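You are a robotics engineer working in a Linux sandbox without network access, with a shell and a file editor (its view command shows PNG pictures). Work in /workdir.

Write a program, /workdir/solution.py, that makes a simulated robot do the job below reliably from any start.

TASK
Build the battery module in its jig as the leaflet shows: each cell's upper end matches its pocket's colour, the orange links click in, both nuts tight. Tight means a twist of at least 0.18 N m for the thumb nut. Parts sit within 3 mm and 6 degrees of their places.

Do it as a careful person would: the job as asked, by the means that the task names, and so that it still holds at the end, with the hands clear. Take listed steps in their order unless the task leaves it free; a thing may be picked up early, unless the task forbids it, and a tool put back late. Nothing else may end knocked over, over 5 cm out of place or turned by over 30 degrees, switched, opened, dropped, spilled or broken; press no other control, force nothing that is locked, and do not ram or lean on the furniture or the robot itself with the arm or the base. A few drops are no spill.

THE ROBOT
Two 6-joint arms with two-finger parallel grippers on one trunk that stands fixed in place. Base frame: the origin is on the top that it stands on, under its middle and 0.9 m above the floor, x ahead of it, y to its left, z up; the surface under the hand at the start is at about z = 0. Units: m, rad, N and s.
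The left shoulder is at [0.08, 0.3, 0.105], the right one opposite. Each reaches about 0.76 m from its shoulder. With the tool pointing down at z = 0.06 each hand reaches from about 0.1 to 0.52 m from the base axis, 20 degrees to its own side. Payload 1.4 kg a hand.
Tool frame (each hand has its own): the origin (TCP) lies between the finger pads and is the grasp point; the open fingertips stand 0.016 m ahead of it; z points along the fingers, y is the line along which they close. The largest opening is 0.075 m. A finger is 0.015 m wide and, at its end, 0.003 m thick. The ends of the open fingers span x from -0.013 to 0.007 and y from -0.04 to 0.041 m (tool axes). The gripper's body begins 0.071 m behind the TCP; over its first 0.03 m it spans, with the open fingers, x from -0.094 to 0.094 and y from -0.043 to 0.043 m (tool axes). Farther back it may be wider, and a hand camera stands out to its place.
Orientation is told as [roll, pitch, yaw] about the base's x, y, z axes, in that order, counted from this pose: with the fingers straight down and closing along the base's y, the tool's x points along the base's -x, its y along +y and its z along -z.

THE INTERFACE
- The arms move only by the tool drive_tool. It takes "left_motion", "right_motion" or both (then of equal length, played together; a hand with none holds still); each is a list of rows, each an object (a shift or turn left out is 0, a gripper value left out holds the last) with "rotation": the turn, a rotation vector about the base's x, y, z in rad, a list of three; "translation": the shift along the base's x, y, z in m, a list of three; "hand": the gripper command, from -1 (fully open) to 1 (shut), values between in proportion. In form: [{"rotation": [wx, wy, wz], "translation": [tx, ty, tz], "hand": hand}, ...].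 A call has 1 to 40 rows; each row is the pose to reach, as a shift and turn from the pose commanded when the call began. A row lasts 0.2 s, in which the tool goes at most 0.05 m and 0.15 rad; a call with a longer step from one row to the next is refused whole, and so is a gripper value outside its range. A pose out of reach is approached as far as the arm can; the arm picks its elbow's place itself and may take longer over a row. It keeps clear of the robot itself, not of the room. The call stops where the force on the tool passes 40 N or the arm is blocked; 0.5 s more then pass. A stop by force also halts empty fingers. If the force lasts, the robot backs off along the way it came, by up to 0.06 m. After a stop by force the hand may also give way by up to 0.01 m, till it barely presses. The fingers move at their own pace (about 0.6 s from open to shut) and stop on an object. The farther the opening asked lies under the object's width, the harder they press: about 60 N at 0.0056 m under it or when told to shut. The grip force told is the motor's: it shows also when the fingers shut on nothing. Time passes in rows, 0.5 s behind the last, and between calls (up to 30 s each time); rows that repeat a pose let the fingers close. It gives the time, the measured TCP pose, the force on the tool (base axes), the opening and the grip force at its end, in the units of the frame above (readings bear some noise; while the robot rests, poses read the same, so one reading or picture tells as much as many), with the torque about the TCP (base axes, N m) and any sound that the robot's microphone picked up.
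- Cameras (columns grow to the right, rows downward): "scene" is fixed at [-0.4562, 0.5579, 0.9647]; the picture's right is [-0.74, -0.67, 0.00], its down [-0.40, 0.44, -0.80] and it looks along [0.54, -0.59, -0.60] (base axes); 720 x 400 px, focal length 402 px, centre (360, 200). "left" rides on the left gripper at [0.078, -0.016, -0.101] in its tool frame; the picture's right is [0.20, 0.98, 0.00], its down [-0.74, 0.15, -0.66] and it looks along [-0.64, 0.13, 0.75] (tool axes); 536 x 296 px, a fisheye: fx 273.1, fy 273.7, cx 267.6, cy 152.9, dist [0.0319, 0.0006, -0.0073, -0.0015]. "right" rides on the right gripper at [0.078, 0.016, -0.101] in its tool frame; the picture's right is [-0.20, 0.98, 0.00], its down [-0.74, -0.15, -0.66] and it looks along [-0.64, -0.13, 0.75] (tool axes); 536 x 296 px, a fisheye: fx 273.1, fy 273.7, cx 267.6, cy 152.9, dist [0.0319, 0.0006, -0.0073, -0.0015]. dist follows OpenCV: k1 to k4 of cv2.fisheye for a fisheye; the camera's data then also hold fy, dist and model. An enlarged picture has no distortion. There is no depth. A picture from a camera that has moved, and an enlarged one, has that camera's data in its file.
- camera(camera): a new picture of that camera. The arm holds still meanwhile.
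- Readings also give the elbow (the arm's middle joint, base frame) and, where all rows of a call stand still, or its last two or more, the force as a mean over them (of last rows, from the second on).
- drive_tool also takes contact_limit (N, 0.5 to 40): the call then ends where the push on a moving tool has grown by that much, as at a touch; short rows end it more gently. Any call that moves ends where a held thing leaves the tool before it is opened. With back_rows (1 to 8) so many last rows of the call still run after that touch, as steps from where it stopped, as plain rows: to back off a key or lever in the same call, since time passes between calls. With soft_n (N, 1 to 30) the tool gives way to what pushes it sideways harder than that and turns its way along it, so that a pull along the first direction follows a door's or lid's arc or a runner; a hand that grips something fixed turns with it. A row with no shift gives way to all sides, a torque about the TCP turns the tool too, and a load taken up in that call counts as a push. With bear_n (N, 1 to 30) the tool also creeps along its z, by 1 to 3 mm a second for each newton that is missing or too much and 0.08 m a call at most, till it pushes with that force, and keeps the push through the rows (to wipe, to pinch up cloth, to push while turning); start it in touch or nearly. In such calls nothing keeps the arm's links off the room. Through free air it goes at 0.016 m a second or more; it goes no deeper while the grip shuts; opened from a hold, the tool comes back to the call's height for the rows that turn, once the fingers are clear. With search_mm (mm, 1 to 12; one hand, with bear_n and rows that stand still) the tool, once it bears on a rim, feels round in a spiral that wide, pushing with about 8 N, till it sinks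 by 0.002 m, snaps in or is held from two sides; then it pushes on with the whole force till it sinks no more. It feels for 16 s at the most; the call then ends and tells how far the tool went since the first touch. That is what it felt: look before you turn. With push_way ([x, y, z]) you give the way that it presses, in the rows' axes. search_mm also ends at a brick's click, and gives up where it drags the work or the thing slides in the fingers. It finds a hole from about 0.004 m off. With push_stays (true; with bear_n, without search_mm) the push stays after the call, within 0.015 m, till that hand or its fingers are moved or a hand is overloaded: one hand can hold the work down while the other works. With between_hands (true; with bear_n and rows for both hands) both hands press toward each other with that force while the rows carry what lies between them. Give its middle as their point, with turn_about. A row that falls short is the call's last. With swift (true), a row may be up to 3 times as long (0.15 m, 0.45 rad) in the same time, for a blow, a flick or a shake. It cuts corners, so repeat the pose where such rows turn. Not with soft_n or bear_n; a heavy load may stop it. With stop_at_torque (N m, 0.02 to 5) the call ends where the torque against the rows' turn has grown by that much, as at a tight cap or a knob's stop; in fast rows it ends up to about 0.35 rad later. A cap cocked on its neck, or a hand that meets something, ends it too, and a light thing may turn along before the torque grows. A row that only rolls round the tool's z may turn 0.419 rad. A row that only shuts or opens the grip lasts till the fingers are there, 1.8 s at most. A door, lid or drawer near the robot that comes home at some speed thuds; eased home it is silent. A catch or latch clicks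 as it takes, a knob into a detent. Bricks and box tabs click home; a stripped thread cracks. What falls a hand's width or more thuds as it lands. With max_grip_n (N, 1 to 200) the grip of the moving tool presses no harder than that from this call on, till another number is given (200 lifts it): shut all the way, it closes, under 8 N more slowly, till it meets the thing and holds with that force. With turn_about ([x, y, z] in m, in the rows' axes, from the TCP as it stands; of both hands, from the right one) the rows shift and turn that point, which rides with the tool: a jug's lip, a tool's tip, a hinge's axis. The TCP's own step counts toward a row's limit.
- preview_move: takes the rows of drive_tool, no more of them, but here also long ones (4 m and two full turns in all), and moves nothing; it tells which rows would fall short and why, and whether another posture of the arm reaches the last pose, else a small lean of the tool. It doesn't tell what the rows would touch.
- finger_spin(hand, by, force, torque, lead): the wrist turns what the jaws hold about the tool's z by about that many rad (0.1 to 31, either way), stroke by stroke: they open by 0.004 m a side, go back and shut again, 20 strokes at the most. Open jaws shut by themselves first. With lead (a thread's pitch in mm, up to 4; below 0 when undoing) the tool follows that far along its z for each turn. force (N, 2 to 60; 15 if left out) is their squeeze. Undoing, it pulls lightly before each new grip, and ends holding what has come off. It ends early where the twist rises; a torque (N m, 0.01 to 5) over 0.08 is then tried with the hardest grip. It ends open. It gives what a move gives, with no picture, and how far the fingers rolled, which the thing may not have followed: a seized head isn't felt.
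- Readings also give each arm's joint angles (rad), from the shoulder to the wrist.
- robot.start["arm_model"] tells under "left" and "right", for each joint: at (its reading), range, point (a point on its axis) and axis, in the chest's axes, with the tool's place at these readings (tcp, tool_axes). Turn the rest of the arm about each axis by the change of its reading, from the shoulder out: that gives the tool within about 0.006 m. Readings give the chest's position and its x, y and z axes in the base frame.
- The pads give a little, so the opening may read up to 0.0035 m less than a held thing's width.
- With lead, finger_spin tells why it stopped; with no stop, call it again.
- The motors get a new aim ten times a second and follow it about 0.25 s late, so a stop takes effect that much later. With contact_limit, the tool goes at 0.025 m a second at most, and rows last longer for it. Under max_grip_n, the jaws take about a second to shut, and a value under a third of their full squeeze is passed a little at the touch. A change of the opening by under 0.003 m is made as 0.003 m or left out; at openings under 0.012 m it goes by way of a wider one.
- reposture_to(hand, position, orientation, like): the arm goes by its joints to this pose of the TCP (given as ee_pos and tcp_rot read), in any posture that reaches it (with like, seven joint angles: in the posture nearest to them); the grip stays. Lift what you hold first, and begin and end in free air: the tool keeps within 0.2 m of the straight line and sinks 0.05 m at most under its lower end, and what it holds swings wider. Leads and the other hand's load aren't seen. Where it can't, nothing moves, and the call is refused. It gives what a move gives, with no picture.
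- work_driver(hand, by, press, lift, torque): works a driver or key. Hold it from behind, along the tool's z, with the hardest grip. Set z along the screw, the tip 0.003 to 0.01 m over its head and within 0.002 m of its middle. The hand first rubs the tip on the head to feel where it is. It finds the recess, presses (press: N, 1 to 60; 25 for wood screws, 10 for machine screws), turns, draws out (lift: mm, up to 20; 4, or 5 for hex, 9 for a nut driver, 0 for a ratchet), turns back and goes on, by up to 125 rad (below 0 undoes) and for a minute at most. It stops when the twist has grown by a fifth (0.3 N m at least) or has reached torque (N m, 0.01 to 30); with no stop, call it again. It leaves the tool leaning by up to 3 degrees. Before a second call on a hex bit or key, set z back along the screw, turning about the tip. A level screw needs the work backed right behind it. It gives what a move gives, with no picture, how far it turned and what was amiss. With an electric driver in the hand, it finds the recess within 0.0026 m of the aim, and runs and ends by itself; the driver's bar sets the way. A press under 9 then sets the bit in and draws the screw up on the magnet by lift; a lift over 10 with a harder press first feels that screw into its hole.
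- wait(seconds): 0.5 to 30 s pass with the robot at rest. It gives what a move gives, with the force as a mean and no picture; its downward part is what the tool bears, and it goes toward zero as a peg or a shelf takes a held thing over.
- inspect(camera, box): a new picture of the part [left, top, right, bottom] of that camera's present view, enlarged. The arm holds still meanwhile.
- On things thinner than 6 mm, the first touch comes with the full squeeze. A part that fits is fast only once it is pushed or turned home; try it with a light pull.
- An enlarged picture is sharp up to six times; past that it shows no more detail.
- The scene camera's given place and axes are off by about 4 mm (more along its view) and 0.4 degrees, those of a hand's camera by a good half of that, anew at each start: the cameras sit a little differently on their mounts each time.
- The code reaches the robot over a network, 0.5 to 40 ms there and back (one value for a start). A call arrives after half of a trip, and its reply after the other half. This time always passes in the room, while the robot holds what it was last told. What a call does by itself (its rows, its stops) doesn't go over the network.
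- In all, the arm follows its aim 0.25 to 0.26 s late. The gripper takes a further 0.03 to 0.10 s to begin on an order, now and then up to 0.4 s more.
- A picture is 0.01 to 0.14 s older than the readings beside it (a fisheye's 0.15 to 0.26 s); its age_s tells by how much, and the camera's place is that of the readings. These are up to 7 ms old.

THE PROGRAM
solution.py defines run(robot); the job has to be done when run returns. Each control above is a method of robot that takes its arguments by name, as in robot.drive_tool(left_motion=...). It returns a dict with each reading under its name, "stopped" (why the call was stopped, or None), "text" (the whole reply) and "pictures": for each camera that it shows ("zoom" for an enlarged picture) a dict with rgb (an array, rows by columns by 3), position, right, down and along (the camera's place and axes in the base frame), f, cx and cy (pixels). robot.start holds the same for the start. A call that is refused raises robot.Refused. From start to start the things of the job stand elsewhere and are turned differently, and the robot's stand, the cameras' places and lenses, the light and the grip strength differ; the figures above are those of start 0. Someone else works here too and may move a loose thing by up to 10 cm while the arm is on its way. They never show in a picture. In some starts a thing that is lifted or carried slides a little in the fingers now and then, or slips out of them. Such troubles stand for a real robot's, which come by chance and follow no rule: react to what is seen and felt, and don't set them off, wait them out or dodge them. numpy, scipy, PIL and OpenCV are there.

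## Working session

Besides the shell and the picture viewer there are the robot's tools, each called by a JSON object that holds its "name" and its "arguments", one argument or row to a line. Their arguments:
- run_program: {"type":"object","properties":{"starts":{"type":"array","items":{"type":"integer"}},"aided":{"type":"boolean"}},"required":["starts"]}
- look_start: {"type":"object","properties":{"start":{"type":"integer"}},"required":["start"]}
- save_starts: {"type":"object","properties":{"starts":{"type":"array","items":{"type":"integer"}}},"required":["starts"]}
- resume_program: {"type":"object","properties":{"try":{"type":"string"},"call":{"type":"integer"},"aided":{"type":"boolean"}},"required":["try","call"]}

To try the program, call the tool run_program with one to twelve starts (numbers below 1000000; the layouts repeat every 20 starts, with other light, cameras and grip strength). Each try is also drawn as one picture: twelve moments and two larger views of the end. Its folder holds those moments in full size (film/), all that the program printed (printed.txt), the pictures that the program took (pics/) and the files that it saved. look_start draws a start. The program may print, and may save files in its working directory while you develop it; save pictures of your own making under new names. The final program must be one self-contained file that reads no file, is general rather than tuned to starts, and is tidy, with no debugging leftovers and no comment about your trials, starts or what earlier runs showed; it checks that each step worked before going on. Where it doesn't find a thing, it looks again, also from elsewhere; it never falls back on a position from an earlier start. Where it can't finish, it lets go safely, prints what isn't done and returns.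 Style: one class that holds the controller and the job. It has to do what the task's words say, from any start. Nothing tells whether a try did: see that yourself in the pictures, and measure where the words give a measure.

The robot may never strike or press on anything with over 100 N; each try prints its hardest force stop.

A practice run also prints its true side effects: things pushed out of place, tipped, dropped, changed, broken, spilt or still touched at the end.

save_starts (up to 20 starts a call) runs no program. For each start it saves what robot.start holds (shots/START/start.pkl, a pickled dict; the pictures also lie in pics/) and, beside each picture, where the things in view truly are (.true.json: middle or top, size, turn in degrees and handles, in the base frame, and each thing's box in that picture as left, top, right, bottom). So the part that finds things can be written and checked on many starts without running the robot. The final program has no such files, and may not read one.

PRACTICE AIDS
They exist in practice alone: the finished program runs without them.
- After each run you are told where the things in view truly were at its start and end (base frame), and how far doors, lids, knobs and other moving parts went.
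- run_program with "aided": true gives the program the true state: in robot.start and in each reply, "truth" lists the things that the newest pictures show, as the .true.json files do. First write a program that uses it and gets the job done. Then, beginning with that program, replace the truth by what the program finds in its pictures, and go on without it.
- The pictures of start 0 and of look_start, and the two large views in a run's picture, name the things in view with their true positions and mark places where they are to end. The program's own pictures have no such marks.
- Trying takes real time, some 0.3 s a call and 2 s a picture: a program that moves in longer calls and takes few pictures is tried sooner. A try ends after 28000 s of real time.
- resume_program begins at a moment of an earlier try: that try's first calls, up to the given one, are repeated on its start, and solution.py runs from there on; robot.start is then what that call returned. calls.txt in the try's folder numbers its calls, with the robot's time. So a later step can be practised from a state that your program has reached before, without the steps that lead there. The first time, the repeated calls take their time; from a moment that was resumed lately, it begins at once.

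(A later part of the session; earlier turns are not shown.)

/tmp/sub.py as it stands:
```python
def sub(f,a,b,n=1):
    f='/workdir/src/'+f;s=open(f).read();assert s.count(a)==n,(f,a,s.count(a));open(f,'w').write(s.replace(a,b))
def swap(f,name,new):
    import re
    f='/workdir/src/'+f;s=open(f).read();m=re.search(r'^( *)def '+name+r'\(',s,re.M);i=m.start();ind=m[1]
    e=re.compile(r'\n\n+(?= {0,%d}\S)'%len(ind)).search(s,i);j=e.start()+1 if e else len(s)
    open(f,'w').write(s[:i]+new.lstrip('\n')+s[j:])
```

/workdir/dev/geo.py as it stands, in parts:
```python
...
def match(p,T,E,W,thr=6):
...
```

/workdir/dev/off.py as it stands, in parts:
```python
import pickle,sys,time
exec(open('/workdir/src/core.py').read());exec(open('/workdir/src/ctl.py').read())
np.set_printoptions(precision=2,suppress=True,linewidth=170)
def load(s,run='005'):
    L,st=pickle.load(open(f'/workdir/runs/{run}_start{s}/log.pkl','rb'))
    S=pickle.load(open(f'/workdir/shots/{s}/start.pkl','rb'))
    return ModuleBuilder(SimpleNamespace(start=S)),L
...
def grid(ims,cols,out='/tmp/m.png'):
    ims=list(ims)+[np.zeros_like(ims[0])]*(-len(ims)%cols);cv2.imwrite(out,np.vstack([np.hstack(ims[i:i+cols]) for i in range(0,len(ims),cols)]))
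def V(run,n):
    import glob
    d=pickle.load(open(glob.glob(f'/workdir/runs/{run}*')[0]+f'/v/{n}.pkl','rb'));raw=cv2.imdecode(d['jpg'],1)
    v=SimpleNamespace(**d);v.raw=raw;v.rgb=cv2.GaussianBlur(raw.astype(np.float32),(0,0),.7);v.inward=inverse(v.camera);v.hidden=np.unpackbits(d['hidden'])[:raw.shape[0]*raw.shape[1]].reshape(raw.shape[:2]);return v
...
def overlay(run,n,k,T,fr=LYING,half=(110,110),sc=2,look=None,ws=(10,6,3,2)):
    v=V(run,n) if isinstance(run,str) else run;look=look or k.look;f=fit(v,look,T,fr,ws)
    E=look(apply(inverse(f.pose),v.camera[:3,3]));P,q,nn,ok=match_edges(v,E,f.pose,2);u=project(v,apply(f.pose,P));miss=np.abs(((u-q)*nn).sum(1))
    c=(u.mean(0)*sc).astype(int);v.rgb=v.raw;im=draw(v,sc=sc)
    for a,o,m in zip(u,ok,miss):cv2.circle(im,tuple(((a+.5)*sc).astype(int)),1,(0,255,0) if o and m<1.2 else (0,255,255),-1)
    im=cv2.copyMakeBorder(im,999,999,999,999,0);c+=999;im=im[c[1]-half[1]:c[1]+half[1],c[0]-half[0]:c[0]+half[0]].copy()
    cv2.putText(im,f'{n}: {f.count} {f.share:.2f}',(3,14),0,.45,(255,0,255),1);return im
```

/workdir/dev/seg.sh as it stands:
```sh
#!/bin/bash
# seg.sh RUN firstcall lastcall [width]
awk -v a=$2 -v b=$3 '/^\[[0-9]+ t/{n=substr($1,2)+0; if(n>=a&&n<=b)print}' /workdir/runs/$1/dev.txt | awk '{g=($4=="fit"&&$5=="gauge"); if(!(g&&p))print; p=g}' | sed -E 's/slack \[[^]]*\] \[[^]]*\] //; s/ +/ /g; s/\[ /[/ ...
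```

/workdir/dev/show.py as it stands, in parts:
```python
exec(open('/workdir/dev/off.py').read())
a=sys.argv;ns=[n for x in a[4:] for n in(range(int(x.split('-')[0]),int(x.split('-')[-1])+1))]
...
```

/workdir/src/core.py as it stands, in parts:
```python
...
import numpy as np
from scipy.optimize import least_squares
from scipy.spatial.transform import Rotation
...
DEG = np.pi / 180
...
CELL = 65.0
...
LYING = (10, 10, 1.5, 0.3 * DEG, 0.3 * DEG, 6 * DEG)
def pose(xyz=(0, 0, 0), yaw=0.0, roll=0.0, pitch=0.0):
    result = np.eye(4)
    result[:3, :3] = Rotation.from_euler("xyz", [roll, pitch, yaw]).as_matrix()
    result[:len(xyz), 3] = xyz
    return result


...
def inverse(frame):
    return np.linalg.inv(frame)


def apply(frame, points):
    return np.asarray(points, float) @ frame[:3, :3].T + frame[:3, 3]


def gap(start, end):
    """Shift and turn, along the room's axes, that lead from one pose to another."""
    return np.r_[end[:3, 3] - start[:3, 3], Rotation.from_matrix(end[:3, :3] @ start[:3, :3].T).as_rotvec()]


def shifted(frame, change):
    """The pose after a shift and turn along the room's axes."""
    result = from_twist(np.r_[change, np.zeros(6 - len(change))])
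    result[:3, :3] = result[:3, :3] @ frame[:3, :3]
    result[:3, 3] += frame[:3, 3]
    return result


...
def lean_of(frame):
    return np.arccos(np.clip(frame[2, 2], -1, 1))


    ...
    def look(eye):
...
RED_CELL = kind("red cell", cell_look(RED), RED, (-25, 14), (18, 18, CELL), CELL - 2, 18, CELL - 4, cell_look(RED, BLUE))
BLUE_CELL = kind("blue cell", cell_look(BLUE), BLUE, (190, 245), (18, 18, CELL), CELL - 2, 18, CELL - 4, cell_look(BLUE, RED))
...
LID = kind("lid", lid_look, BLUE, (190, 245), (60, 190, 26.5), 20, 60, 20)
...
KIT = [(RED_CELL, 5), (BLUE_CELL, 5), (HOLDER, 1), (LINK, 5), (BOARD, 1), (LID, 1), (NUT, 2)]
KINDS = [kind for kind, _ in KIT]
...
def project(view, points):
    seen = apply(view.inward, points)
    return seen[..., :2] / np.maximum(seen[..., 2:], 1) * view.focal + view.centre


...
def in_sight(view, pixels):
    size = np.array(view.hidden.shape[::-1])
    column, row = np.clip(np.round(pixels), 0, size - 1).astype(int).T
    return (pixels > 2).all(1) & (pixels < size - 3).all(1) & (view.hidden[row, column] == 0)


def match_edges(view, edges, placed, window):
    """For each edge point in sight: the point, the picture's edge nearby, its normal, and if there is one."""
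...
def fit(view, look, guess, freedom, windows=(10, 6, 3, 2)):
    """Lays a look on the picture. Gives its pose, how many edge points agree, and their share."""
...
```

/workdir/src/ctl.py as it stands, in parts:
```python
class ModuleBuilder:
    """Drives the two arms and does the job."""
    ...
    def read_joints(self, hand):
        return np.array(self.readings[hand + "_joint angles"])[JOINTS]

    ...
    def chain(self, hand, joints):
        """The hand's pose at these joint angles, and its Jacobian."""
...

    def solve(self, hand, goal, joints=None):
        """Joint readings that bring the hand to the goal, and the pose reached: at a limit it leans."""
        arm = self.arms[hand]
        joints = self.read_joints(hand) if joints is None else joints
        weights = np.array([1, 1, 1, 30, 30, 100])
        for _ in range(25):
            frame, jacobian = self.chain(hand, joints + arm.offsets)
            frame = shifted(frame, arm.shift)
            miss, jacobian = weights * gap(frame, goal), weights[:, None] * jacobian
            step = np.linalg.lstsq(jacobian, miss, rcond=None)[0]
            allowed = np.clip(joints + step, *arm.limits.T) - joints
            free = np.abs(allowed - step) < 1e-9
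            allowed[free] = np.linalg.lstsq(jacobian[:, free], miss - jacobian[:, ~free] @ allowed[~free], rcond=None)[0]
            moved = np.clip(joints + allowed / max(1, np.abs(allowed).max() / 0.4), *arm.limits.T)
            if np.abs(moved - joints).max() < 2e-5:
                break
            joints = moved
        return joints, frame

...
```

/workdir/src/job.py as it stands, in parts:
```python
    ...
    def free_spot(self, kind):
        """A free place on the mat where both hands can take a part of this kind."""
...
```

View /tmp/m.png

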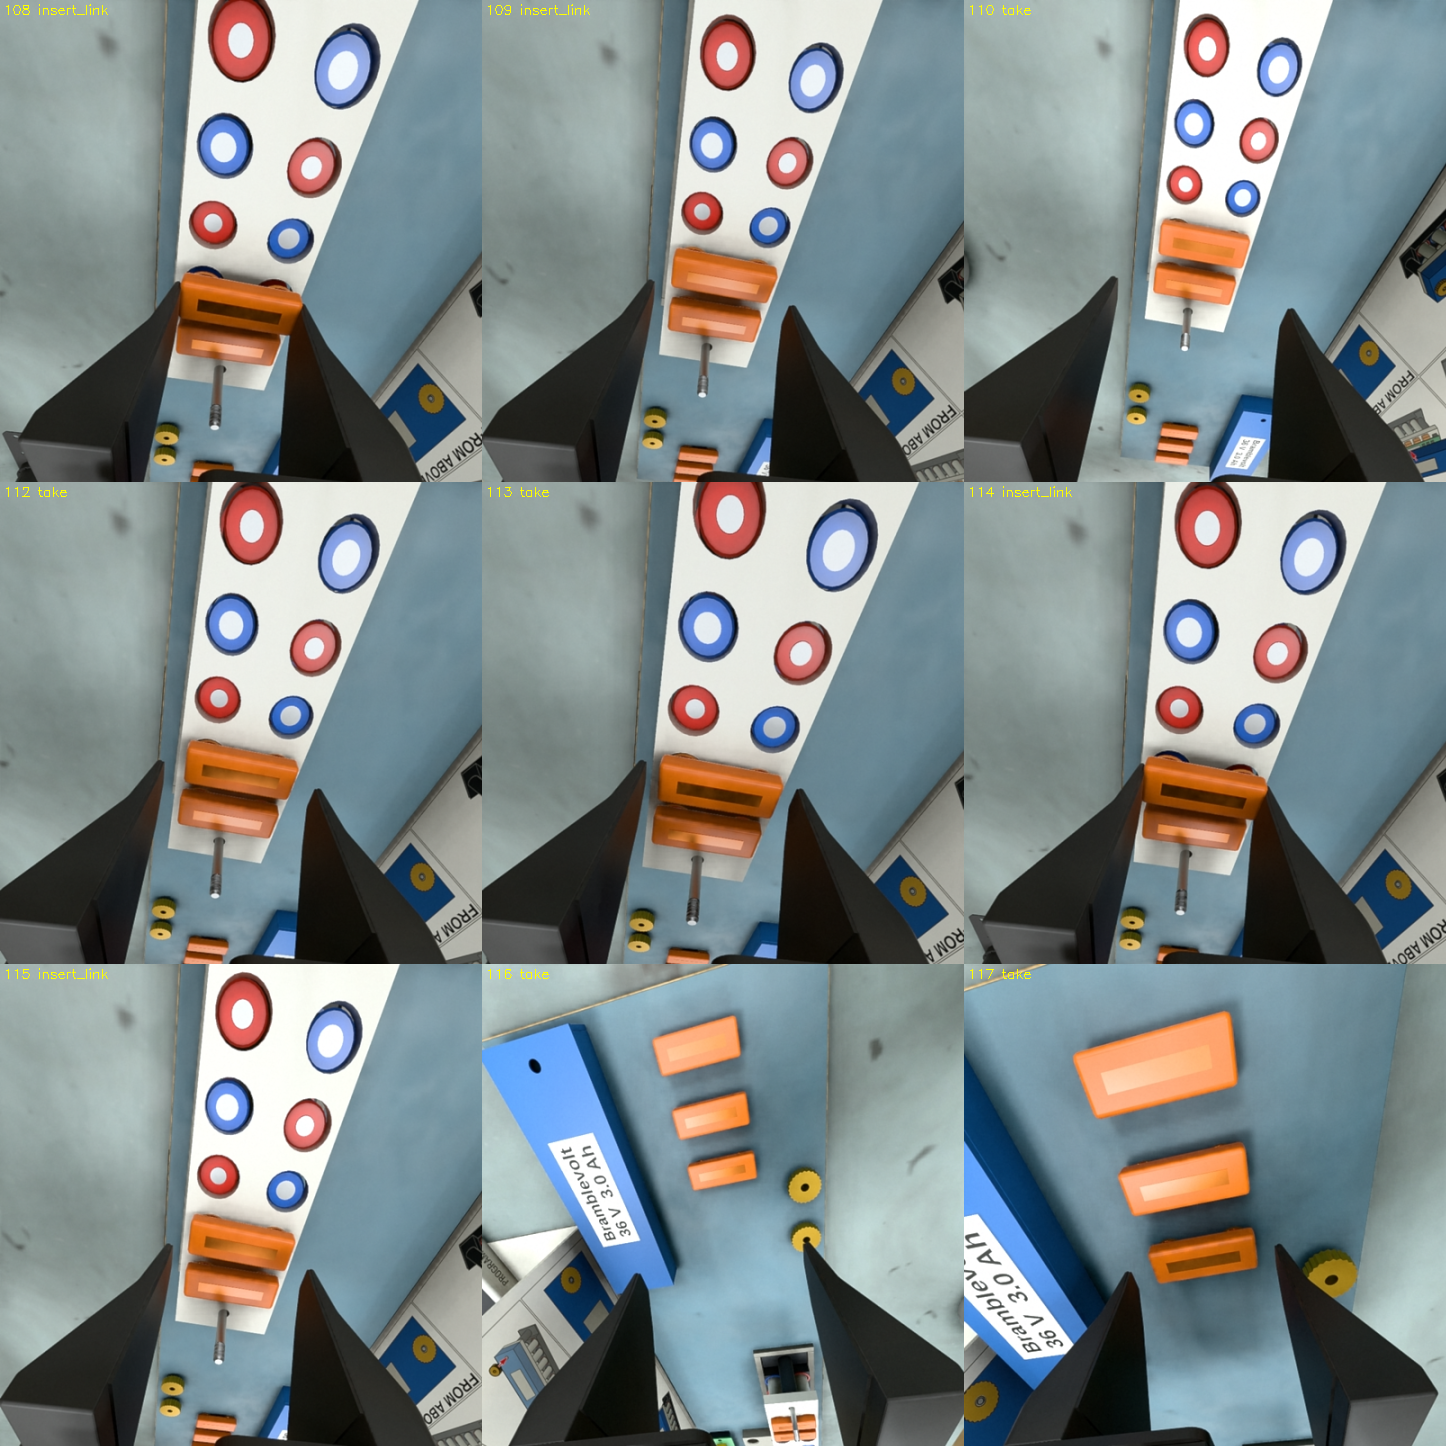

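```bash
cd /workdir; N=$(grep '>> relay' runs/024_start3/dev.txt | tail -1 | sed -E 's/^\[([0-9]+).*/\1/'); dev/seg.sh 024_start3 $N 2000 200 | head -32; echo; N=$(grep '>> relay' runs/024_start1/dev.txt | tail -1 | sed -E 's/^\[([0-9]+).*/\1/'); dev/seg.sh 024_start1 $((N+8)) 2000 200 | head -40
```

```text
674 p153 fit refine_base 82 0.91 d [0.1 -0. 1.2] [0. -0. -0.1]
674 p153 << study_module 
674 p153 >> relay lid
675 p153 l 3 [245.9 123.5 155.8] [0.1 -0.2 -90.2] F [-0.7, 1.4, 0.2] w 75.0 0.3 
676 p153 l 10 [250. 319.4 168.] [0. 0.4 -45.2] F [-0.4, -0.5, -0.8] w 75.0 0.0 
676 p153 >> take right lid
677 p153 r 9 [369. -217.9 167.8] [-3.5 -0.9 89.8] F [-2.2, -0.7, -1.3] w 75.0 0.0 
678 p154 noticed lid(370,-218,-1) thu(212,-188,-0) thu(213,-140,-0)
679 p154 r 10 [370.7 -217. 65.] [-0.3 0.1 90.1] F [0.8, -0.3, 0.6] w 75.0 0.0 
680 p154 r 2 [370.7 -217. 61.8] [-0.2 -0.1 89.9] F [-0.5, 0.8, 1.1] w 75.0 0.1 
681 p155 fit track 146 0.9 d [0.5 -0.2 -0.] [-0.2 0.1 -0.2]
682 p155 r 5 [373.3 -216. 36.6] [-0.7 -0.4 90.] F [-0.6, 0.8, 1.1] w 75.0 0.1 
683 p155 r 2 [370.3 -218.3 31.] [-0.2 0.2 89.5] F [-0.5, -1.6, 0.7] w 75.0 0.1 
684 p156 fit track 135 0.87 d [-0.2 0.4 0.] [-0.1 0.1 -0.]
685 p156 r 2 [370.4 -217.8 30.6] [0.1 -0. 89.5] F [-2.2, -0.6, 1.5] w 75.0 0.1 
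686 p156 r 2 [370.4 -217.7 30.] [0.1 -0.1 89.7] F [-0.5, 0.5, 1.6] w 59.1 29.2 {'max_grip_n': 30} 
687 p156 r 6 [367.3 -218.6 56.5] [0.9 0.4 89.8] F [0.4, -0.5, -0.6] w 59.1 29.5 
687 p156 << take True
687 p156 >> set_down right
688 p156 r 3 [363.9 -219.8 62.8] [1.9 0.6 89.9] F [-1.1, -0.5, -1.7] w 59.1 29.2 
689 p156 r 14 [344.3 -17.1 185.2] [-11.3 -17.2 36.] F [-0.3, -0.1, -0.5] w 59.1 29.4 
690 p156 r 11 [340.4 -22. 169.8] [-9.4 -13.9 34.4] F [-2.3, -1.1, -3.1] w 59.1 29.7 ['right hand out of reach, approached as far as the arm can: row 3 (row 3: joint 4 at its end (1 is at the shoulder)
691 p156 r 10 [343.1 -16. 186.5] [-11.6 -17.2 36.1] F [-2.0, -2.3, -3.4] w 59.1 29.7 
692 p156 r 11 [339.6 -19.4 173.4] [-9.8 -14.6 34.5] F [0.0, -1.1, -0.6] w 59.1 29.5 ['right hand out of reach, approached as far as the arm can: row 3 (row 3: joint 4 at its end (1 is at the shoulder)
693 p156 r 13 [343.9 -19.4 180.3] [8.5 -14.2 29.3] F [1.2, 0.9, -0.7] w 59.1 29.6 
693 p156 Traceback (most recent call last):

694 p169 r 2 [230.6 -133.7 30.1] [-0. 0. 90.8] F [0.4, 0.0, 0.8] w 39.0 0.0 
695 p170 fit track 61 0.9 d [-0.5 1.2 -0.5] [-0. 0. -0.]
696 p170 r 2 [230.3 -133.7 29.6] [0.1 0.2 90.9] F [-1.0, -0.9, -0.1] w 39.0 0.1 
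697 p170 r 2 [229.6 -131.8 29.7] [0.2 0.2 90.3] F [-0.1, -1.8, 0.0] w 39.0 0.1 
698 p170 r 2 [231. -131.5 30.5] [0.1 0. 90.3] F [-0.9, -0.5, -0.1] w 39.0 0.1 
699 p170 r 2 [231. -131.3 30.5] [0.1 0. 90.8] F [0.1, -0.4, -0.2] w 24.2 29.2 {'max_grip_n': 30} 
700 p170 r 6 [230.8 -131.1 58.5] [0.2 0.2 90.7] F [-0.3, -0.2, -0.8] w 24.2 29.2 
700 p170 << take True
700 p170 >> set_down right
701 p170 r 3 [230.9 -131. 66.2] [0.2 0.2 90.7] F [0.0, 0.4, -1.3] w 24.2 28.8 
702 p170 r 11 [270.1 -48.6 122.9] [0.2 -0.3 30.] F [-1.9, -1.8, -1.9] w 24.2 29.5 
703 p171 noticed thu(231,-182,-0)
704 p171 r 5 [269.8 -47.7 49.2] [0.3 -0.3 29.9] F [-0.1, 0.0, -0.2] w 24.2 29.2 
705 p171 r 7 [270.6 -48.5 30.4] [0.3 -0.4 29.8] F [0.2, 2.1, 0.2] w 24.2 29.5 
706 p171 r 2 [270.3 -48.5 30.1] [0.4 -0.1 29.7] F [-0.6, -0.6, 0.9] w 32.2 0.0 
707 p171 r 6 [270.3 -48.5 58.1] [0.2 0.4 29.8] F [-0.2, 0.6, -0.9] w 32.2 0.0 
707 p171 << set_down 
708 p171 r 5 [270.8 -48.7 118.1] [0.1 0.5 29.8] F [0.5, 0.0, -0.1] w 32.2 0.0 
709 p171 r 14 [251.6 -319.3 169.] [-0.2 -0.2 45.2] F [0.6, 1.0, -0.2] w 32.2 0.0 
709 p171 << relay 
709 p171 >> take left thumb nut
710 p171 l 17 [279.8 -60.6 120.1] [-2.3 -4.5 -31.5] F [-4.0, 6.2, -3.0] w 74.9 0.1 
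711 p171 l 3 [279.7 -61.2 118.6] [-2. -4.7 -31.6] F [2.0, -0.7, 0.4] w 74.9 0.1 
712 p171 l 3 [279.7 -61.1 118.6] [-2. -4.7 -31.6] F [0.9, 0.1, 1.2] w 74.9 0.0 
713 p171 l 3 [279.2 -60.5 117.9] [-1.9 -4.5 -31.6] F [1.5, -1.5, 0.8] w 74.9 0.1 
714 p171 l 3 [279.1 -60.5 117.9] [-1.9 -4.5 -31.6] F [1.7, -0.6, 0.2] w 74.9 0.1 
714 p171 Traceback (most recent call last):
```

```bash
cd /workdir; dev/seg.sh 024_start4 812 845 200
```

```text
812 p177 l 6 [241.9 48.2 133.8] [0.1 -0.2 -159.6] F [0.8, -1.3, 1.9] ('tz', 0.05) w 24.6 22.2 
813 p177 l 2 [242.2 48.6 133.7] [0. -0.2 -159.7] F [0.7, -0.9, 0.9] ('tz', 0.03) w 38.6 0.0 
814 p177 l 34 [242.2 50.4 133.2] [-0.2 -0. 60.] F [1.3, -1.3, 1.6] ('tz', -0.01) w 38.6 0.0 
815 p178 fit track 60 0.88 d [-0.4 -0.5 -0.5] [-0. 0. 0.1]
816 p178 l 2 [242.3 49.8 134.] [-0.2 -0. 60.] F [0.2, 0.7, -1.1] ('tz', -0.01) w 38.6 0.1 
817 p178 l 2 [241.2 48.9 133.9] [-0.2 -0.1 60.] F [-0.7, 0.9, -0.2] ('tz', -0.02) w 38.6 0.0 
818 p178 l 2 [242.1 48.3 134.1] [-0.1 -0.1 60.] F [0.5, 0.1, -0.3] ('tz', 0.02) w 24.6 21.8 {'max_grip_n': 25} 
819 p178 l 12 [241.7 49.2 133.9] [-0.9 0.2 -4.2] F [-1.1, 1.1, -0.6] ('tz', 0.06) w 24.6 21.4 
820 p178 l 12 [241.8 48.9 133.8] [-0.6 -0.6 -69.5] F [1.4, -1.5, 2.4] ('tz', 0.02) w 24.6 22.1 
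821 p178 l 12 [241.6 47.9 134.] [0.1 -0.4 -134.] F [0.8, -1.2, 1.9] ('tz', 0.12) w 24.2 21.3 
822 p178 l 6 [241.8 48.3 134.2] [0.2 -0.1 -159.] F [0.3, -1.5, 0.7] ('tz', 0.12) w 24.2 21.4 
823 p178 l 2 [241.5 48.7 134.2] [0. -0.2 -159.3] F [-0.4, -1.1, 0.1] ('tz', 0.03) w 39.4 0.1 
824 p178 l 34 [241.4 50.2 133.4] [-0. 0.1 59.7] F [0.8, -0.4, 0.6] ('tz', 0.01) w 39.4 0.0 
825 p179 fit track 53 0.78 d [0.5 0.6 -0.6] [-0. 0. -0.1]
826 p179 l 2 [241.7 50.1 133.3] [-0.1 0.1 59.9] F [0.2, 0.8, -0.4] ('tz', -0.02) w 39.4 0.0 
827 p179 l 2 [242.4 49.5 133.1] [-0.1 0.1 60.] F [-2.1, 0.5, -0.4] ('tz', 0.0) w 39.4 0.0 
828 p179 l 2 [242.8 49.6 132.8] [-0.2 -0.2 60.3] F [-1.4, 1.4, 0.4] ('tz', -0.02) w 24.2 20.7 {'max_grip_n': 25} 
829 p179 l 12 [248.1 48.2 132.7] [-1. -1.1 -3.7] F [0.4, 1.0, -0.2] ('tz', 0.14) w 24.2 21.5 
830 p179 l 2 [248.1 48.3 132.8] [-1. -1.1 -3.7] F [1.0, 0.9, 0.4] ('tz', 0.11) w 23.8 43.1 {'max_grip_n': 48} 
831 p179 l 3 [248.2 47.8 132.7] [-1.3 -1.5 -7.1] F [1.6, -0.2, -0.4] ('tz', 0.27) w 23.8 43.3 
832 p179 l 4 [248.4 47.1 132.9] [-0.9 -1.4 -12.] F [-0.3, 0.5, 0.9] ('tz', 0.24) w 23.8 43.6 
833 p179 l 4 [249. 45.8 132.9] [-1. -2. -18.7] F [1.0, -0.5, 0.0] ('tz', 0.07) w 23.0 38.5 
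834 p179 l 3 [249.7 45.1 132.9] [-1. -2.3 -23.6] F [0.0, 1.0, 0.9] ('tz', 0.14) w 22.2 43.7 
835 p179 l 4 [260.1 37.7 132.] [-0.8 -5.4 -29.3] F [0.4, 0.4, -0.1] ('tz', 0.01) w 0.0 0.1 stopped in row 3 (left hand): the held thing left the tool; the commanded pose is now the measured one ['stop
836 p179 l 4 [255.4 39.7 132.5] [-0.8 -3.5 -34.5] F [3.9, -3.7, 1.6] ('tz', 0.03) w 0.0 0.0 
837 p179 l 3 [254.6 39.1 132.4] [-0.3 -3.6 -39.6] F [1.8, -0.6, -0.2] ('tz', 0.06) w 0.0 0.1 
838 p179 l 3 [254.4 38.4 132.4] [0.1 -3.8 -44.5] F [0.8, 1.6, -1.6] ('tz', -0.02) w 0.0 0.2 
839 p179 l 3 [254.2 37.9 132.7] [0.3 -3.8 -49.3] F [2.0, -1.0, 0.7] ('tz', 0.04) w 0.0 0.2 
840 p179 l 3 [254. 37.5 132.5] [0.9 -3.7 -54.9] F [2.8, -0.3, -0.6] ('tz', 0.02) w 0.0 0.0 
841 p179 l 3 [254.3 36.7 132.6] [1.2 -3.5 -59.7] F [1.1, -0.3, -0.2] ('tz', 0.01) w 0.0 0.1 
842 p179 l 3 [254.2 36.3 132.7] [1.8 -3.7 -65.1] F [3.3, -3.7, 0.8] ('tz', 0.02) w 0.0 0.1 
843 p179 l 3 [253.6 35.9 132.5] [2. -3.6 -69.9] F [3.3, -3.6, 0.8] ('tz', -0.02) w 0.0 0.0 
844 p179 l 3 [253.1 35.3 132.6] [2.3 -3.3 -75.4] F [3.7, -3.0, 1.3] ('tz', 0.02) w 0.0 0.1 
845 p179 l 3 [253. 35. 132.6] [2.7 -3.2 -80.3] F [1.8, -0.6, 0.4] ('tz', 0.0) w 0.0 0.0 
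```

```bash
cd /workdir; cat > dev/slides.py <<'E'
import re,sys,glob
import numpy as np
for d in sorted(glob.glob('/workdir/runs/'+sys.argv[1]+'*')):
    out=[];tag='';kind='';prev=False
    for l in open(d+'/dev.txt'):
        if '>> take' in l: kind=l.split('take')[1].split()[-1]
        m=re.match(r'\[(\d+) t\d+ p(\d+)\]\s+fit gauge (\d+) ([\d.]+) d \[(.*?)\] \[(.*?)\]',l)
        if m and not prev:
            a=np.array(m[5].split(),float);b=np.array(m[6].split(),float)
            if np.linalg.norm(a)>2.2 or np.linalg.norm(b)>3 or float(m[4])<.6: out.append(f'{m[1]}/p{m[2]} {kind} {m[4]} {a} {b}'.replace('  ',' '))
        prev=bool(m)
    print(d.split('/')[-1],len(out),'; '.join(out[:12]))
E
python3 dev/slides.py 024; ls runs | tail -30 | tr '\n' ' '; grep -l "left the tool" runs/*/dev.txt; grep -c thud runs/02*/dev.txt | tr '\n' ' '
```

```text
024_start1 7 89/p30 cell 0.59 [ 0.1 1.1 -1. ] [2.2 0.1 0. ]; 115/p36 cell 0.08 [-0.2 -0.1 0.1] [0.3 0.3 0. ]; 117/p37 cell 0.5 [ 0.2 -0.1 -0.3] [-0. -0. -0.]; 167/p49 cell 0.59 [ 0.3 1.4 -1.2] [2.7 0.4 0. ]; 261/p74 cell 0.67 [ 0.8 2. -0.5] [ 1.9 -0.2 0. ]; 295/p83 cell 0.66 [ 0.1 2.3 -0.5] [2. 0.4 0. ]; 319/p89 cell 0.74 [ 0.2 2.1 -0.9] [2.1 0.3 0. ]
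024_start3 0 
024_start4 1 914/p188 nut 0.45 [ 0.8 -0.4 -0.4] [ 0.5 0.9 -0. ]
024_start5 5 196/p65 cell 0.51 [-0.  0.4 -0.3] [ 0.3 0.4 -0. ]; 233/p76 cell 0.5 [-0.4 1.4 -0.9] [2.1 0.8 0. ]; 409/p126 cell 0.55 [-0.1 0.8 -0.8] [ 2.  0.6 -0. ]; 411/p127 cell 0.53 [0. 0.2 0.2] [ 0.1 -0.1 -0. ]; 441/p135 cell 0.63 [ 0.2 2.4 -0.8] [ 1.5 0.4 -0. ]
024_start6 5 118/p43 cell 0.71 [-0.1 1.5 -1.7] [1.5 0.9 0. ]; 199/p61 cell 0.59 [-0.4 0.7 -0.8] [1.4 0.9 0. ]; 299/p85 cell 0.59 [-0.1 -0. -0.7] [ 1.7 0.5 -0. ]; 672/p160 board 0.57 [-0.1 -0.1 -0.1] [-0.3 -0.1 -0.1]; 728/p173 lid 0.58 [-0.7 0.1 0.3] [-0.1 1.4 -0.2]
024_start7 2 674/p152 lid 0.87 [-0.3 -3.1 -3.9] [-3.9 0.6 0.2]; 891/p196 nut 0.51 [ 0.  0.1 -0.2] [-0.7 0.3 0. ]
005_start7 005_start9 006_start4 006_start6 007_start2 008_start2 009_start2 010_start2 011_start2 012_start2 013_start2 014_start2 015_start2 016_start2 017_start2 018_start2 019_start2 020_start2 021_start2 022_start2 023_start0 023_start1 023_start3 023_start4 024_start1 024_start3 024_start4 024_start5 024_start6 024_start7 runs/024_start4/dev.txt
runs/020_start2/dev.txt:0 runs/021_start2/dev.txt:0 runs/022_start2/dev.txt:0 runs/023_start0/dev.txt:0 runs/023_start1/dev.txt:0 runs/023_start3/dev.txt:0 runs/023_start4/dev.txt:0 runs/024_start1/dev.txt:0 runs/024_start3/dev.txt:0 runs/024_start4/dev.txt:0 runs/024_start5/dev.txt:0 runs/024_start6/dev.txt:0 runs/024_start7/dev.txt:0 
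```

```bash
cd /workdir; N=$(grep '>> tighten' runs/024_start7/dev.txt | head -1 | sed -E 's/^\[([0-9]+).*/\1/'); dev/seg.sh 024_start7 $N $((N+125)) 200 | awk '/fit track/{print} /max_grip/{print} / 12 \[| 3 \[| 4 \[/{print $1,$4,$5,$6,$7,$10,$(NF-4),$(NF-3),$(NF-1)}' | cut -c1-110 | tail -48
```

```text
765 12 [249.8 45.1 137.1] -134.5] ('tz', 0.03) 24.5
769 p174 fit track 45 0.66 d [-0.2 -0.4 -0.4] [0. -0. -0.]
770 p174 l 2 [248.9 44.4 138.] [-0.2 -0.1 60.] F [0.0, -0.6, 0.5] ('tz', 0.04) w 24.5 21.6 {'max_grip_n': 25} 
771 12 [248.5 44.7 138.] -4.6] ('tz', 0.01) 24.5
772 12 [248.6 45.3 138.] -69.5] ('tz', 0.07) 24.5
773 12 [249.7 44.9 138.1] -134.6] ('tz', 0.02) 24.3
777 p175 fit track 51 0.75 d [0.3 0.3 -0.9] [0. -0. -0.]
778 p175 l 2 [248.7 43.9 137.3] [-0.2 -0.3 60.1] F [0.6, 0.3, -0.2] ('tz', -0.02) w 24.3 22.2 {'max_grip_n': 2
779 12 [247.7 44.9 137.3] -4.5] ('tz', 0.02) 24.3
780 12 [248.7 45.5 137.5] -69.6] ('tz', 0.05) 24.3
781 12 [249.7 45.3 137.2] -134.4] ('tz', 0.03) 24.5
785 p176 fit track 56 0.82 d [0.3 0.3 -0.6] [0. -0. 0.]
787 p176 l 2 [249.4 44.8 135.6] [-0.3 0. 60.4] F [-0.4, 0.5, 0.8] ('tz', 0.0) w 24.5 21.3 {'max_grip_n': 25} 
788 12 [248.4 45.1 135.4] -4.7] ('tz', 0.02) 24.5
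789 12 [248.5 45.3 135.6] -69.4] ('tz', 0.02) 24.5
790 12 [249.9 44.9 135.7] -134.3] ('tz', 0.05) 24.5
794 p177 fit track 50 0.74 d [-0.2 -0. -0.5] [-0. -0. -0.]
796 p177 l 2 [249.5 44.8 136.2] [-0.4 0.1 60.3] F [1.0, -1.5, 0.2] ('tz', -0.02) w 24.5 21.2 {'max_grip_n': 25
797 12 [248.6 44.8 136.1] -5.] ('tz', -0.01) 24.3
798 12 [248.8 45.4 136.2] -69.6] ('tz', 0.03) 24.3
799 12 [249.4 44.5 136.1] -134.7] ('tz', 0.04) 24.3
803 p178 fit track 56 0.82 d [0.3 -0. -0.5] [-0. 0. -0.]
805 p178 l 2 [249.4 44.5 134.8] [-0. 0. 60.2] F [-0.6, 0.8, 0.5] ('tz', -0.02) w 24.5 26.5 {'max_grip_n': 25} 
806 12 [248.3 45. 134.9] -4.5] ('tz', 0.06) 24.3
807 12 [249.3 45.5 135.3] -69.5] ('tz', 0.03) 24.3
808 12 [249.8 44.8 135.2] -134.2] ('tz', 0.05) 24.3
812 p179 fit track 55 0.81 d [-0.3 -0.1 -0.6] [-0. 0. 0.]
813 p179 l 2 [249.3 44.4 134.9] [0.1 -0.1 60.1] F [0.2, 0.1, -0.7] ('tz', -0.03) w 24.5 21.2 {'max_grip_n': 25
814 12 [248.6 44.9 134.6] -4.6] ('tz', 0.05) 24.5
815 12 [249.1 44.9 135.1] -69.7] ('tz', 0.05) 24.5
816 12 [249.9 44.9 134.7] -133.5] ('tz', 0.16) 24.5
817 p179 l 2 [249.9 44.8 134.7] [-0.3 0.2 -133.6] F [-0.1, -0.1, 1.7] ('tz', 0.12) w 24.3 42.8 {'max_grip_n': 
818 3 [249.9 44.6 134.8] -138.2] ('tz', 0.22) 24.3
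819 3 [250. 44.6 134.7] -142.9] ('tz', 0.14) 24.5
820 4 [249.9 44.7 134.6] -147.8] ('tz', 0.23) 24.5
821 4 [249.7 44.9 134.7] -152.5] ('tz', 0.28) 24.5
822 4 [249.9 44.9 134.7] -157.9] ('tz', 0.24) 24.5
823 3 [250. 44.8 134.7] -158.1] ('tz', 0.22) 24.5
826 p180 fit track 60 0.88 d [0.3 0.4 -0.2] [-0. 0. 0.]
827 p180 l 2 [248.9 44.1 134.1] [-0.2 -0.1 59.9] F [-0.5, 1.7, 0.0] ('tz', -0.06) w 24.3 42.8 {'max_grip_n': 4
828 3 [249.1 44.5 134.1] 56.3] ('tz', 0.13) 24.0
829 3 [249.2 44.9 134.] 52.2] ('tz', 0.31) 24.0
830 4 [249.1 45.1 133.9] 47.1] ('tz', 0.28) 24.0
831 4 [249. 45. 133.9] 41.8] ('tz', 0.3) 24.3
832 3 [249.4 45.4 133.8] 36.4] ('tz', 0.18) 24.0
833 3 [249.6 45.5 133.8] 31.8] ('tz', 0.21) 24.0
834 3 [249.6 45.3 133.8] 27.5] ('tz', 0.38) 24.3
842 p182 fit track 0 0.0 d [0. 0. 0.] [0. 0. 0.]
```

```bash
cd /workdir; cat > /tmp/t1.py <<'E'
exec(open('/workdir/dev/off.py').read().replace("exec(open('/workdir/src/ctl.py').read())","exec(open('/workdir/src/ctl.py').read()+open('/workdir/src/job.py').read())"))
def restore(path,n):
    st=pickle.load(open('/workdir/runs/'+path,'rb'));K={k.name:k for k,_ in KIT}
    s=ModuleBuilder.__new__(ModuleBuilder)
    def dec(p): return None if p is None else SimpleNamespace(**dict(p,kind=K[p['kind']]))
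    s.arms={h:SimpleNamespace(**{'rests':1,**a,'held':dec(a['held'])}) for h,a in st['arms'].items()};s.base=st['base'];s.loose=[dec(p) for p in st['loose']];s.fitted=[dec(p) for p in st['fitted']];vars(s).update(st['rest'])
    s.readings=V(path.split('/')[0],n).read
    return s
def P(T): return np.r_[T[:3,3],Rotation.from_matrix(T[:3,:3]).as_euler('xyz')/DEG].round(1)
E
cp /tmp/t1.py dev/offj.py
cat > /tmp/t2.py <<'E'
exec(open('/workdir/dev/offj.py').read())
b=restore('024_start1/ck_fit_lid.pkl',170)
print(b.arms['left'].limits.T)
for z in (60,80,100,120,140,160):
    j,T=b.solve('left',pose([270,-48.5,z],-30*DEG));print(z,j,P(T))
b=restore('024_start3/ck_fit_board.pkl',155)
print(P(b.free_spot(LID)))
for z in (60,80,100,120,140,160):
    j,T=b.solve('right',pose([330,-20,z],30*DEG));print(z,j,P(T))
E
python3 /tmp/t2.py
```

```text
[[-2.55 -1.51  0.85 -1.51  0.06 -2.03]
 [ 2.99  2.03  3.02  1.51  3.08  2.03]]
60 [0.98 0.72 1.11 1.34 1.55 0.49] [270.  -48.5  60.    0.    0.  -30. ]
80 [0.98 0.72 1.02 1.42 1.55 0.49] [270.  -48.5  80.    0.    0.  -30. ]
100 [0.98 0.73 0.93 1.51 1.55 0.49] [270.  -48.5 100.   -0.1  -0.2 -30. ]
120 [0.98 0.72 0.85 1.51 1.55 0.46] [278.3 -61.  120.4  -2.   -4.9 -31.5]
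140 [0.99 0.67 0.85 1.51 1.56 0.46] [277.6 -59.9 140.9  -3.1  -7.7 -31.3]
160 [0.99 0.62 0.85 1.51 1.57 0.47] [276.3 -58.  161.2  -4.1 -10.4 -30.9]
[300.  -50.   12.    0.    0.  -60.2]
60 [0.72 0.72 1.1  1.36 1.52 0.27] [330. -20.  60.   0.   0.  30.]
80 [0.72 0.73 1.02 1.44 1.52 0.27] [330. -20.  80.   0.   0.  30.]
100 [0.72 0.72 0.95 1.51 1.52 0.27] [330.  -20.  100.    0.2  -0.9  30. ]
120 [0.74 0.72 0.85 1.51 1.57 0.27] [344.1  -7.1 121.1   3.8  -5.8  30.5]
140 [0.76 0.66 0.85 1.51 1.64 0.27] [343.2  -8.1 144.8   7.7  -8.3  29.4]
160 [0.72 0.62 0.85 1.51 1.53 0.26] [341.3  -9.7 161.7   2.4 -12.1  30.5]
```

```bash
cd /workdir; cp -r src /workdir/dev/src_024; cat > /tmp/e1.py <<'E'
exec(open('/tmp/sub.py').read())
sub('core.py','from scipy.optimize import least_squares','from scipy.optimize import least_squares, lsq_linear')
swap('ctl.py','solve','''
    def solve(self, hand, goal, joints=None):
        """Joint readings that bring the hand to the goal, and the pose reached: at a limit it leans."""
        arm = self.arms[hand]
        joints = np.clip(self.read_joints(hand) if joints is None else joints, *arm.limits.T)
        weights = np.array([1, 1, 1, 30, 30, 100])
        for _ in range(25):
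            frame, jacobian = self.chain(hand, joints + arm.offsets)
            frame = shifted(frame, arm.shift)
            step = lsq_linear(weights[:, None] * jacobian, weights * gap(frame, goal),
                              np.clip(arm.limits.T - joints, -0.4, 0.4), method="bvls").x
            if np.abs(step).max() < 2e-5:
                break
            joints = joints + step
        return joints, frame
''')
E
python3 /tmp/e1.py; cat >> /tmp/t2.py <<'E'
t=time.time()
for i in range(100): b.solve('right',pose([330,-20,60+i],30*DEG))
print((time.time()-t)*10,'ms')
for h,s in(('left',1),('right',-1)):
  for xy in ((270,-50*s),(300,-80*s),(240,-80*s),(330,0),(390,100*s),(400,330*s),(410,430*s),(200,100*s),(210,450*s)):
    print(h,xy,[ (lambda T:(round(np.linalg.norm(T[:3,3]-[*xy,z]),1),round(lean_of(T)/DEG,1)))(b.solve(h,pose([*xy,z],-s*60*DEG))[1]) for z in (30,100,168,200)])
E
python3 /tmp/t2.py | sed 's/np.float64//g'
```

```text
[[-2.55 -1.51  0.85 -1.51  0.06 -2.03]
 [ 2.99  2.03  3.02  1.51  3.08  2.03]]
60 [0.98 0.72 1.11 1.34 1.55 0.49] [270.  -48.5  60.   -0.   -0.  -30. ]
80 [0.98 0.72 1.02 1.42 1.55 0.49] [270.  -48.5  80.   -0.   -0.  -30. ]
100 [0.98 0.73 0.93 1.51 1.55 0.49] [270.  -48.5 100.   -0.1  -0.2 -30. ]
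120 [0.98 0.68 0.93 1.51 1.55 0.48] [269.9 -48.4 119.9  -1.6  -2.8 -29.9]
140 [0.98 0.63 0.92 1.51 1.55 0.48] [269.9 -48.3 139.7  -3.1  -5.5 -29.8]
160 [0.98 0.59 0.91 1.51 1.54 0.48] [269.8 -48.3 159.6  -4.7  -8.3 -29.6]
[300.  -50.   12.    0.    0.  -60.2]
60 [0.72 0.72 1.1  1.36 1.52 0.27] [330. -20.  60.  -0.  -0.  30.]
80 [0.72 0.73 1.02 1.44 1.52 0.27] [330. -20.  80.  -0.  -0.  30.]
100 [0.72 0.72 0.95 1.51 1.52 0.27] [330.  -20.  100.    0.2  -0.9  30. ]
120 [0.72 0.67 0.95 1.51 1.51 0.27] [329.9 -20.1 119.8   0.9  -3.8  30. ]
140 [0.72 0.62 0.94 1.51 1.51 0.27] [329.8 -20.1 139.7   1.7  -6.8  29.9]
160 [0.71 0.57 0.93 1.51 1.51 0.27] [329.8 -20.2 159.5   2.5  -9.9  29.8]
3.5596251487731934 ms
left (270, -50) [((0.0), (0.0)), ((0.0), (0.2)), ((0.9), (11.3)), ((1.4), (17.3))]
left (300, -80) [((0.2), (2.6)), ((0.8), (10.2)), ((1.5), (20.2)), ((1.8), (25.6))]
left (240, -80) [((0.0), (0.0)), ((0.3), (3.3)), ((1.1), (14.0)), ((1.5), (19.8))]
left (330, 0) [((0.0), (0.0)), ((0.0), (0.0)), ((0.8), (10.0)), ((1.3), (16.2))]
left (390, 100) [((0.0), (0.0)), ((0.0), (0.0)), ((0.4), (6.4)), ((0.7), (12.1))]
left (400, 330) [((0.0), (0.0)), ((0.0), (0.0)), ((0.0), (0.6)), ((0.4), (6.7))]
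left (410, 430) [((0.0), (0.0)), ((0.0), (0.0)), ((0.1), (2.1)), ((0.4), (7.8))]
left (200, 100) [((0.0), (0.0)), ((0.0), (0.0)), ((0.0), (0.0)), ((0.3), (4.5))]
left (210, 450) [((0.0), (0.0)), ((0.0), (0.0)), ((0.0), (0.0)), ((0.5), (6.2))]
right (270, 50) [((0.0), (0.0)), ((0.2), (3.0)), ((1.1), (13.4)), ((1.5), (19.2))]
right (300, 80) [((0.4), (5.0)), ((0.9), (12.5)), ((1.6), (22.2)), ((1.9), (27.4))]
right (240, 80) [((0.0), (0.0)), ((0.4), (5.2)), ((1.2), (15.7)), ((1.6), (21.3))]
right (330, 0) [((0.0), (0.0)), ((0.1), (2.7)), ((0.7), (13.0)), ((1.5), (18.7))]
right (390, -100) [((0.0), (0.0)), ((0.0), (0.4)), ((0.6), (11.0)), ((0.9), (16.3))]
right (400, -330) [((0.0), (0.0)), ((0.0), (0.0)), ((0.3), (5.6)), ((0.6), (11.4))]
right (410, -430) [((0.0), (0.0)), ((0.0), (0.0)), ((0.3), (6.9)), ((0.6), (12.3))]
right (200, -100) [((0.0), (0.0)), ((0.0), (0.0)), ((0.1), (2.0)), ((0.6), (9.7))]
right (210, -450) [((0.0), (0.0)), ((0.0), (0.0)), ((0.2), (2.7)), ((0.7), (10.6))]
```

```bash
cd /workdir; cat > /tmp/t3.py <<'E'
exec(open('/workdir/dev/offj.py').read())
import glob
res={}
S=[]
for d in sorted(glob.glob('/workdir/runs/024*')):
    fits,_=pickle.load(open(d+'/fits.pkl','rb'));run=d.split('/')[-1];sh=[]
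    for n,who,Pt in fits:
        if who=='track' and len(Pt)==48:
            c=Pt[:16].mean(0)-[0,0,CELL];k=RED_CELL if np.linalg.norm(Pt[0]-Pt[8])<8.3 else BLUE_CELL
            v=V(run,n);T=pose(c);f=fit(v,k.look,T,LYING)
            if f.share<.3: continue
            eye=apply(inverse(f.pose),v.camera[:3,3]);E=k.look(eye);vis=in_sight(v,project(v,apply(f.pose,E[:,:3])))
            Pp,q,nn,ok=match_edges(v,E,f.pose,4);u=project(v,apply(f.pose,Pp));depth=apply(v.inward,f.pose[:3,3]+[0,0,CELL])[2]
            miss=((q-u)*nn).sum(1)*depth/v.focal
            ang=np.abs((np.arctan2(Pp[:,1],Pp[:,0])-np.arctan2(eye[1],eye[0])+np.pi)%(2*np.pi)-np.pi)/DEG
            for i,a,m,o in zip(np.where(vis)[0],ang,miss,ok):
                res.setdefault((k.name,'in' if i<16 else 'out',int(min(a,179)//20)),[]).append(m if o else np.nan)
            S.append((run,n,k.name,c));sh.append(f.share)
    print(run,len(sh),np.percentile(sh,[0,10,50,90]),'px/mm',v.focal/depth)
pickle.dump(S,open('/tmp/cells.pkl','wb'))
for k in ('red cell','blue cell'):
  for r in('in','out'):
    print(k,r,'med',np.array([np.nanmedian(res[k,r,a]) for a in range(9)]),'\n   mad',np.array([np.nanmedian(np.abs(res[k,r,a]-np.nanmedian(res[k,r,a]))) for a in range(9)]),'\n   ok',np.array([np.mean(~np.isnan(res[k,r,a])) for a in range(9)]))
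E
python3 /tmp/t3.py
```

```text
024_start1 36 [0.6  0.62 0.75 0.8 ] px/mm 2.299845415356524
024_start3 30 [0.67 0.75 0.83 0.88] px/mm 2.3752557973768393
024_start4 30 [0.67 0.69 0.78 0.86] px/mm 2.323774457730549
024_start5 58 [0.44 0.51 0.65 0.77] px/mm 2.3850190994496403
024_start6 35 [0.52 0.58 0.67 0.74] px/mm 2.3212777496880097
024_start7 30 [0.73 0.75 0.83 0.92] px/mm 2.3723556131232444
red cell in med [0.18 0.12 0.07 0.05 0.06 0.11 0.13 0.15 0.14] 
   mad [0.1  0.08 0.09 0.08 0.07 0.1  0.11 0.12 0.12] 
   ok [0.85 0.9  0.93 0.91 0.96 0.91 0.88 0.89 0.93]
red cell out med [-0.15 -0.13 -0.08 -0.05  0.01 -0.09 -0.14 -0.18 -0.2 ] 
   mad [0.07 0.07 0.07 0.1  0.09 0.08 0.09 0.09 0.1 ] 
   ok [0.9  0.92 0.93 0.91 0.91 0.91 0.9  0.88 0.89]
blue cell in med [0.07 0.06 0.08 0.1  0.14 0.15 0.15 0.17 0.15] 
   mad [0.08 0.08 0.09 0.08 0.1  0.08 0.09 0.1  0.1 ] 
   ok [0.96 0.9  0.94 0.92 0.91 0.92 0.9  0.91 0.91]
blue cell out med [-0.07 -0.06 -0.04 -0.06 -0.01 -0.14 -0.21 -0.24 -0.27] 
   mad [0.04 0.05 0.06 0.09 0.12 0.12 0.14 0.12 0.12] 
   ok [0.95 0.96 0.97 0.89 0.92 0.89 0.83 0.86 0.82]
```

```bash
cd /workdir; cat > /tmp/t4.py <<'E'
exec(open('/workdir/dev/offj.py').read())
S=pickle.load(open('/tmp/cells.pkl','rb'));K={k.name:k for k in KINDS}
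ims=[]
for run,n,kn,c in S:
    if run[-1] not in '56': continue
    k=K[kn];v=V(run,n);f=fit(v,k.look,pose(c),LYING)
    if f.share<.56 and len(ims)<12:
        eye=apply(inverse(f.pose),v.camera[:3,3]);E=k.look(eye)
        Pp,q,nn,ok=match_edges(v,E,f.pose,2);u=project(v,apply(f.pose,Pp));miss=((q-u)*nn).sum(1)
        print(run,n,kn,f.share,len(ok),ok.mean(),(np.abs(miss[ok])<1.2).mean(),'px/mm',round(v.focal/apply(v.inward,c+[0,0,CELL])[2],1))
        ims.append(overlay(run,n,k,pose(c),half=(150,150),sc=4))
grid(ims,4)
E
python3 /tmp/t4.py
```

```text
024_start5 45 red cell 0.5416666666666666 48 0.5416666666666666 1.0 px/mm 2.8
024_start5 63 red cell 0.4791666666666667 48 0.4791666666666667 1.0 px/mm 2.8
024_start5 88 blue cell 0.5 48 0.4791666666666667 0.8695652173913043 px/mm 2.4
024_start5 94 blue cell 0.4375 48 0.4791666666666667 1.0 px/mm 2.8
024_start5 110 blue cell 0.4583333333333333 48 0.4583333333333333 1.0 px/mm 2.4
024_start5 112 blue cell 0.5208333333333334 48 0.6666666666666666 0.96875 px/mm 2.4
024_start5 113 blue cell 0.5 48 0.5416666666666666 0.8846153846153846 px/mm 2.7
024_start5 115 blue cell 0.5416666666666666 48 0.5833333333333334 0.9285714285714286 px/mm 2.4
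024_start5 116 blue cell 0.4375 48 0.5 0.8333333333333334 px/mm 2.8
024_start5 124 blue cell 0.5208333333333334 48 0.4791666666666667 0.9565217391304348 px/mm 2.8
024_start6 83 blue cell 0.5208333333333334 48 0.5416666666666666 1.0 px/mm 2.7
024_start6 94 blue cell 0.5416666666666666 48 0.5208333333333334 0.96 px/mm 2.7
```

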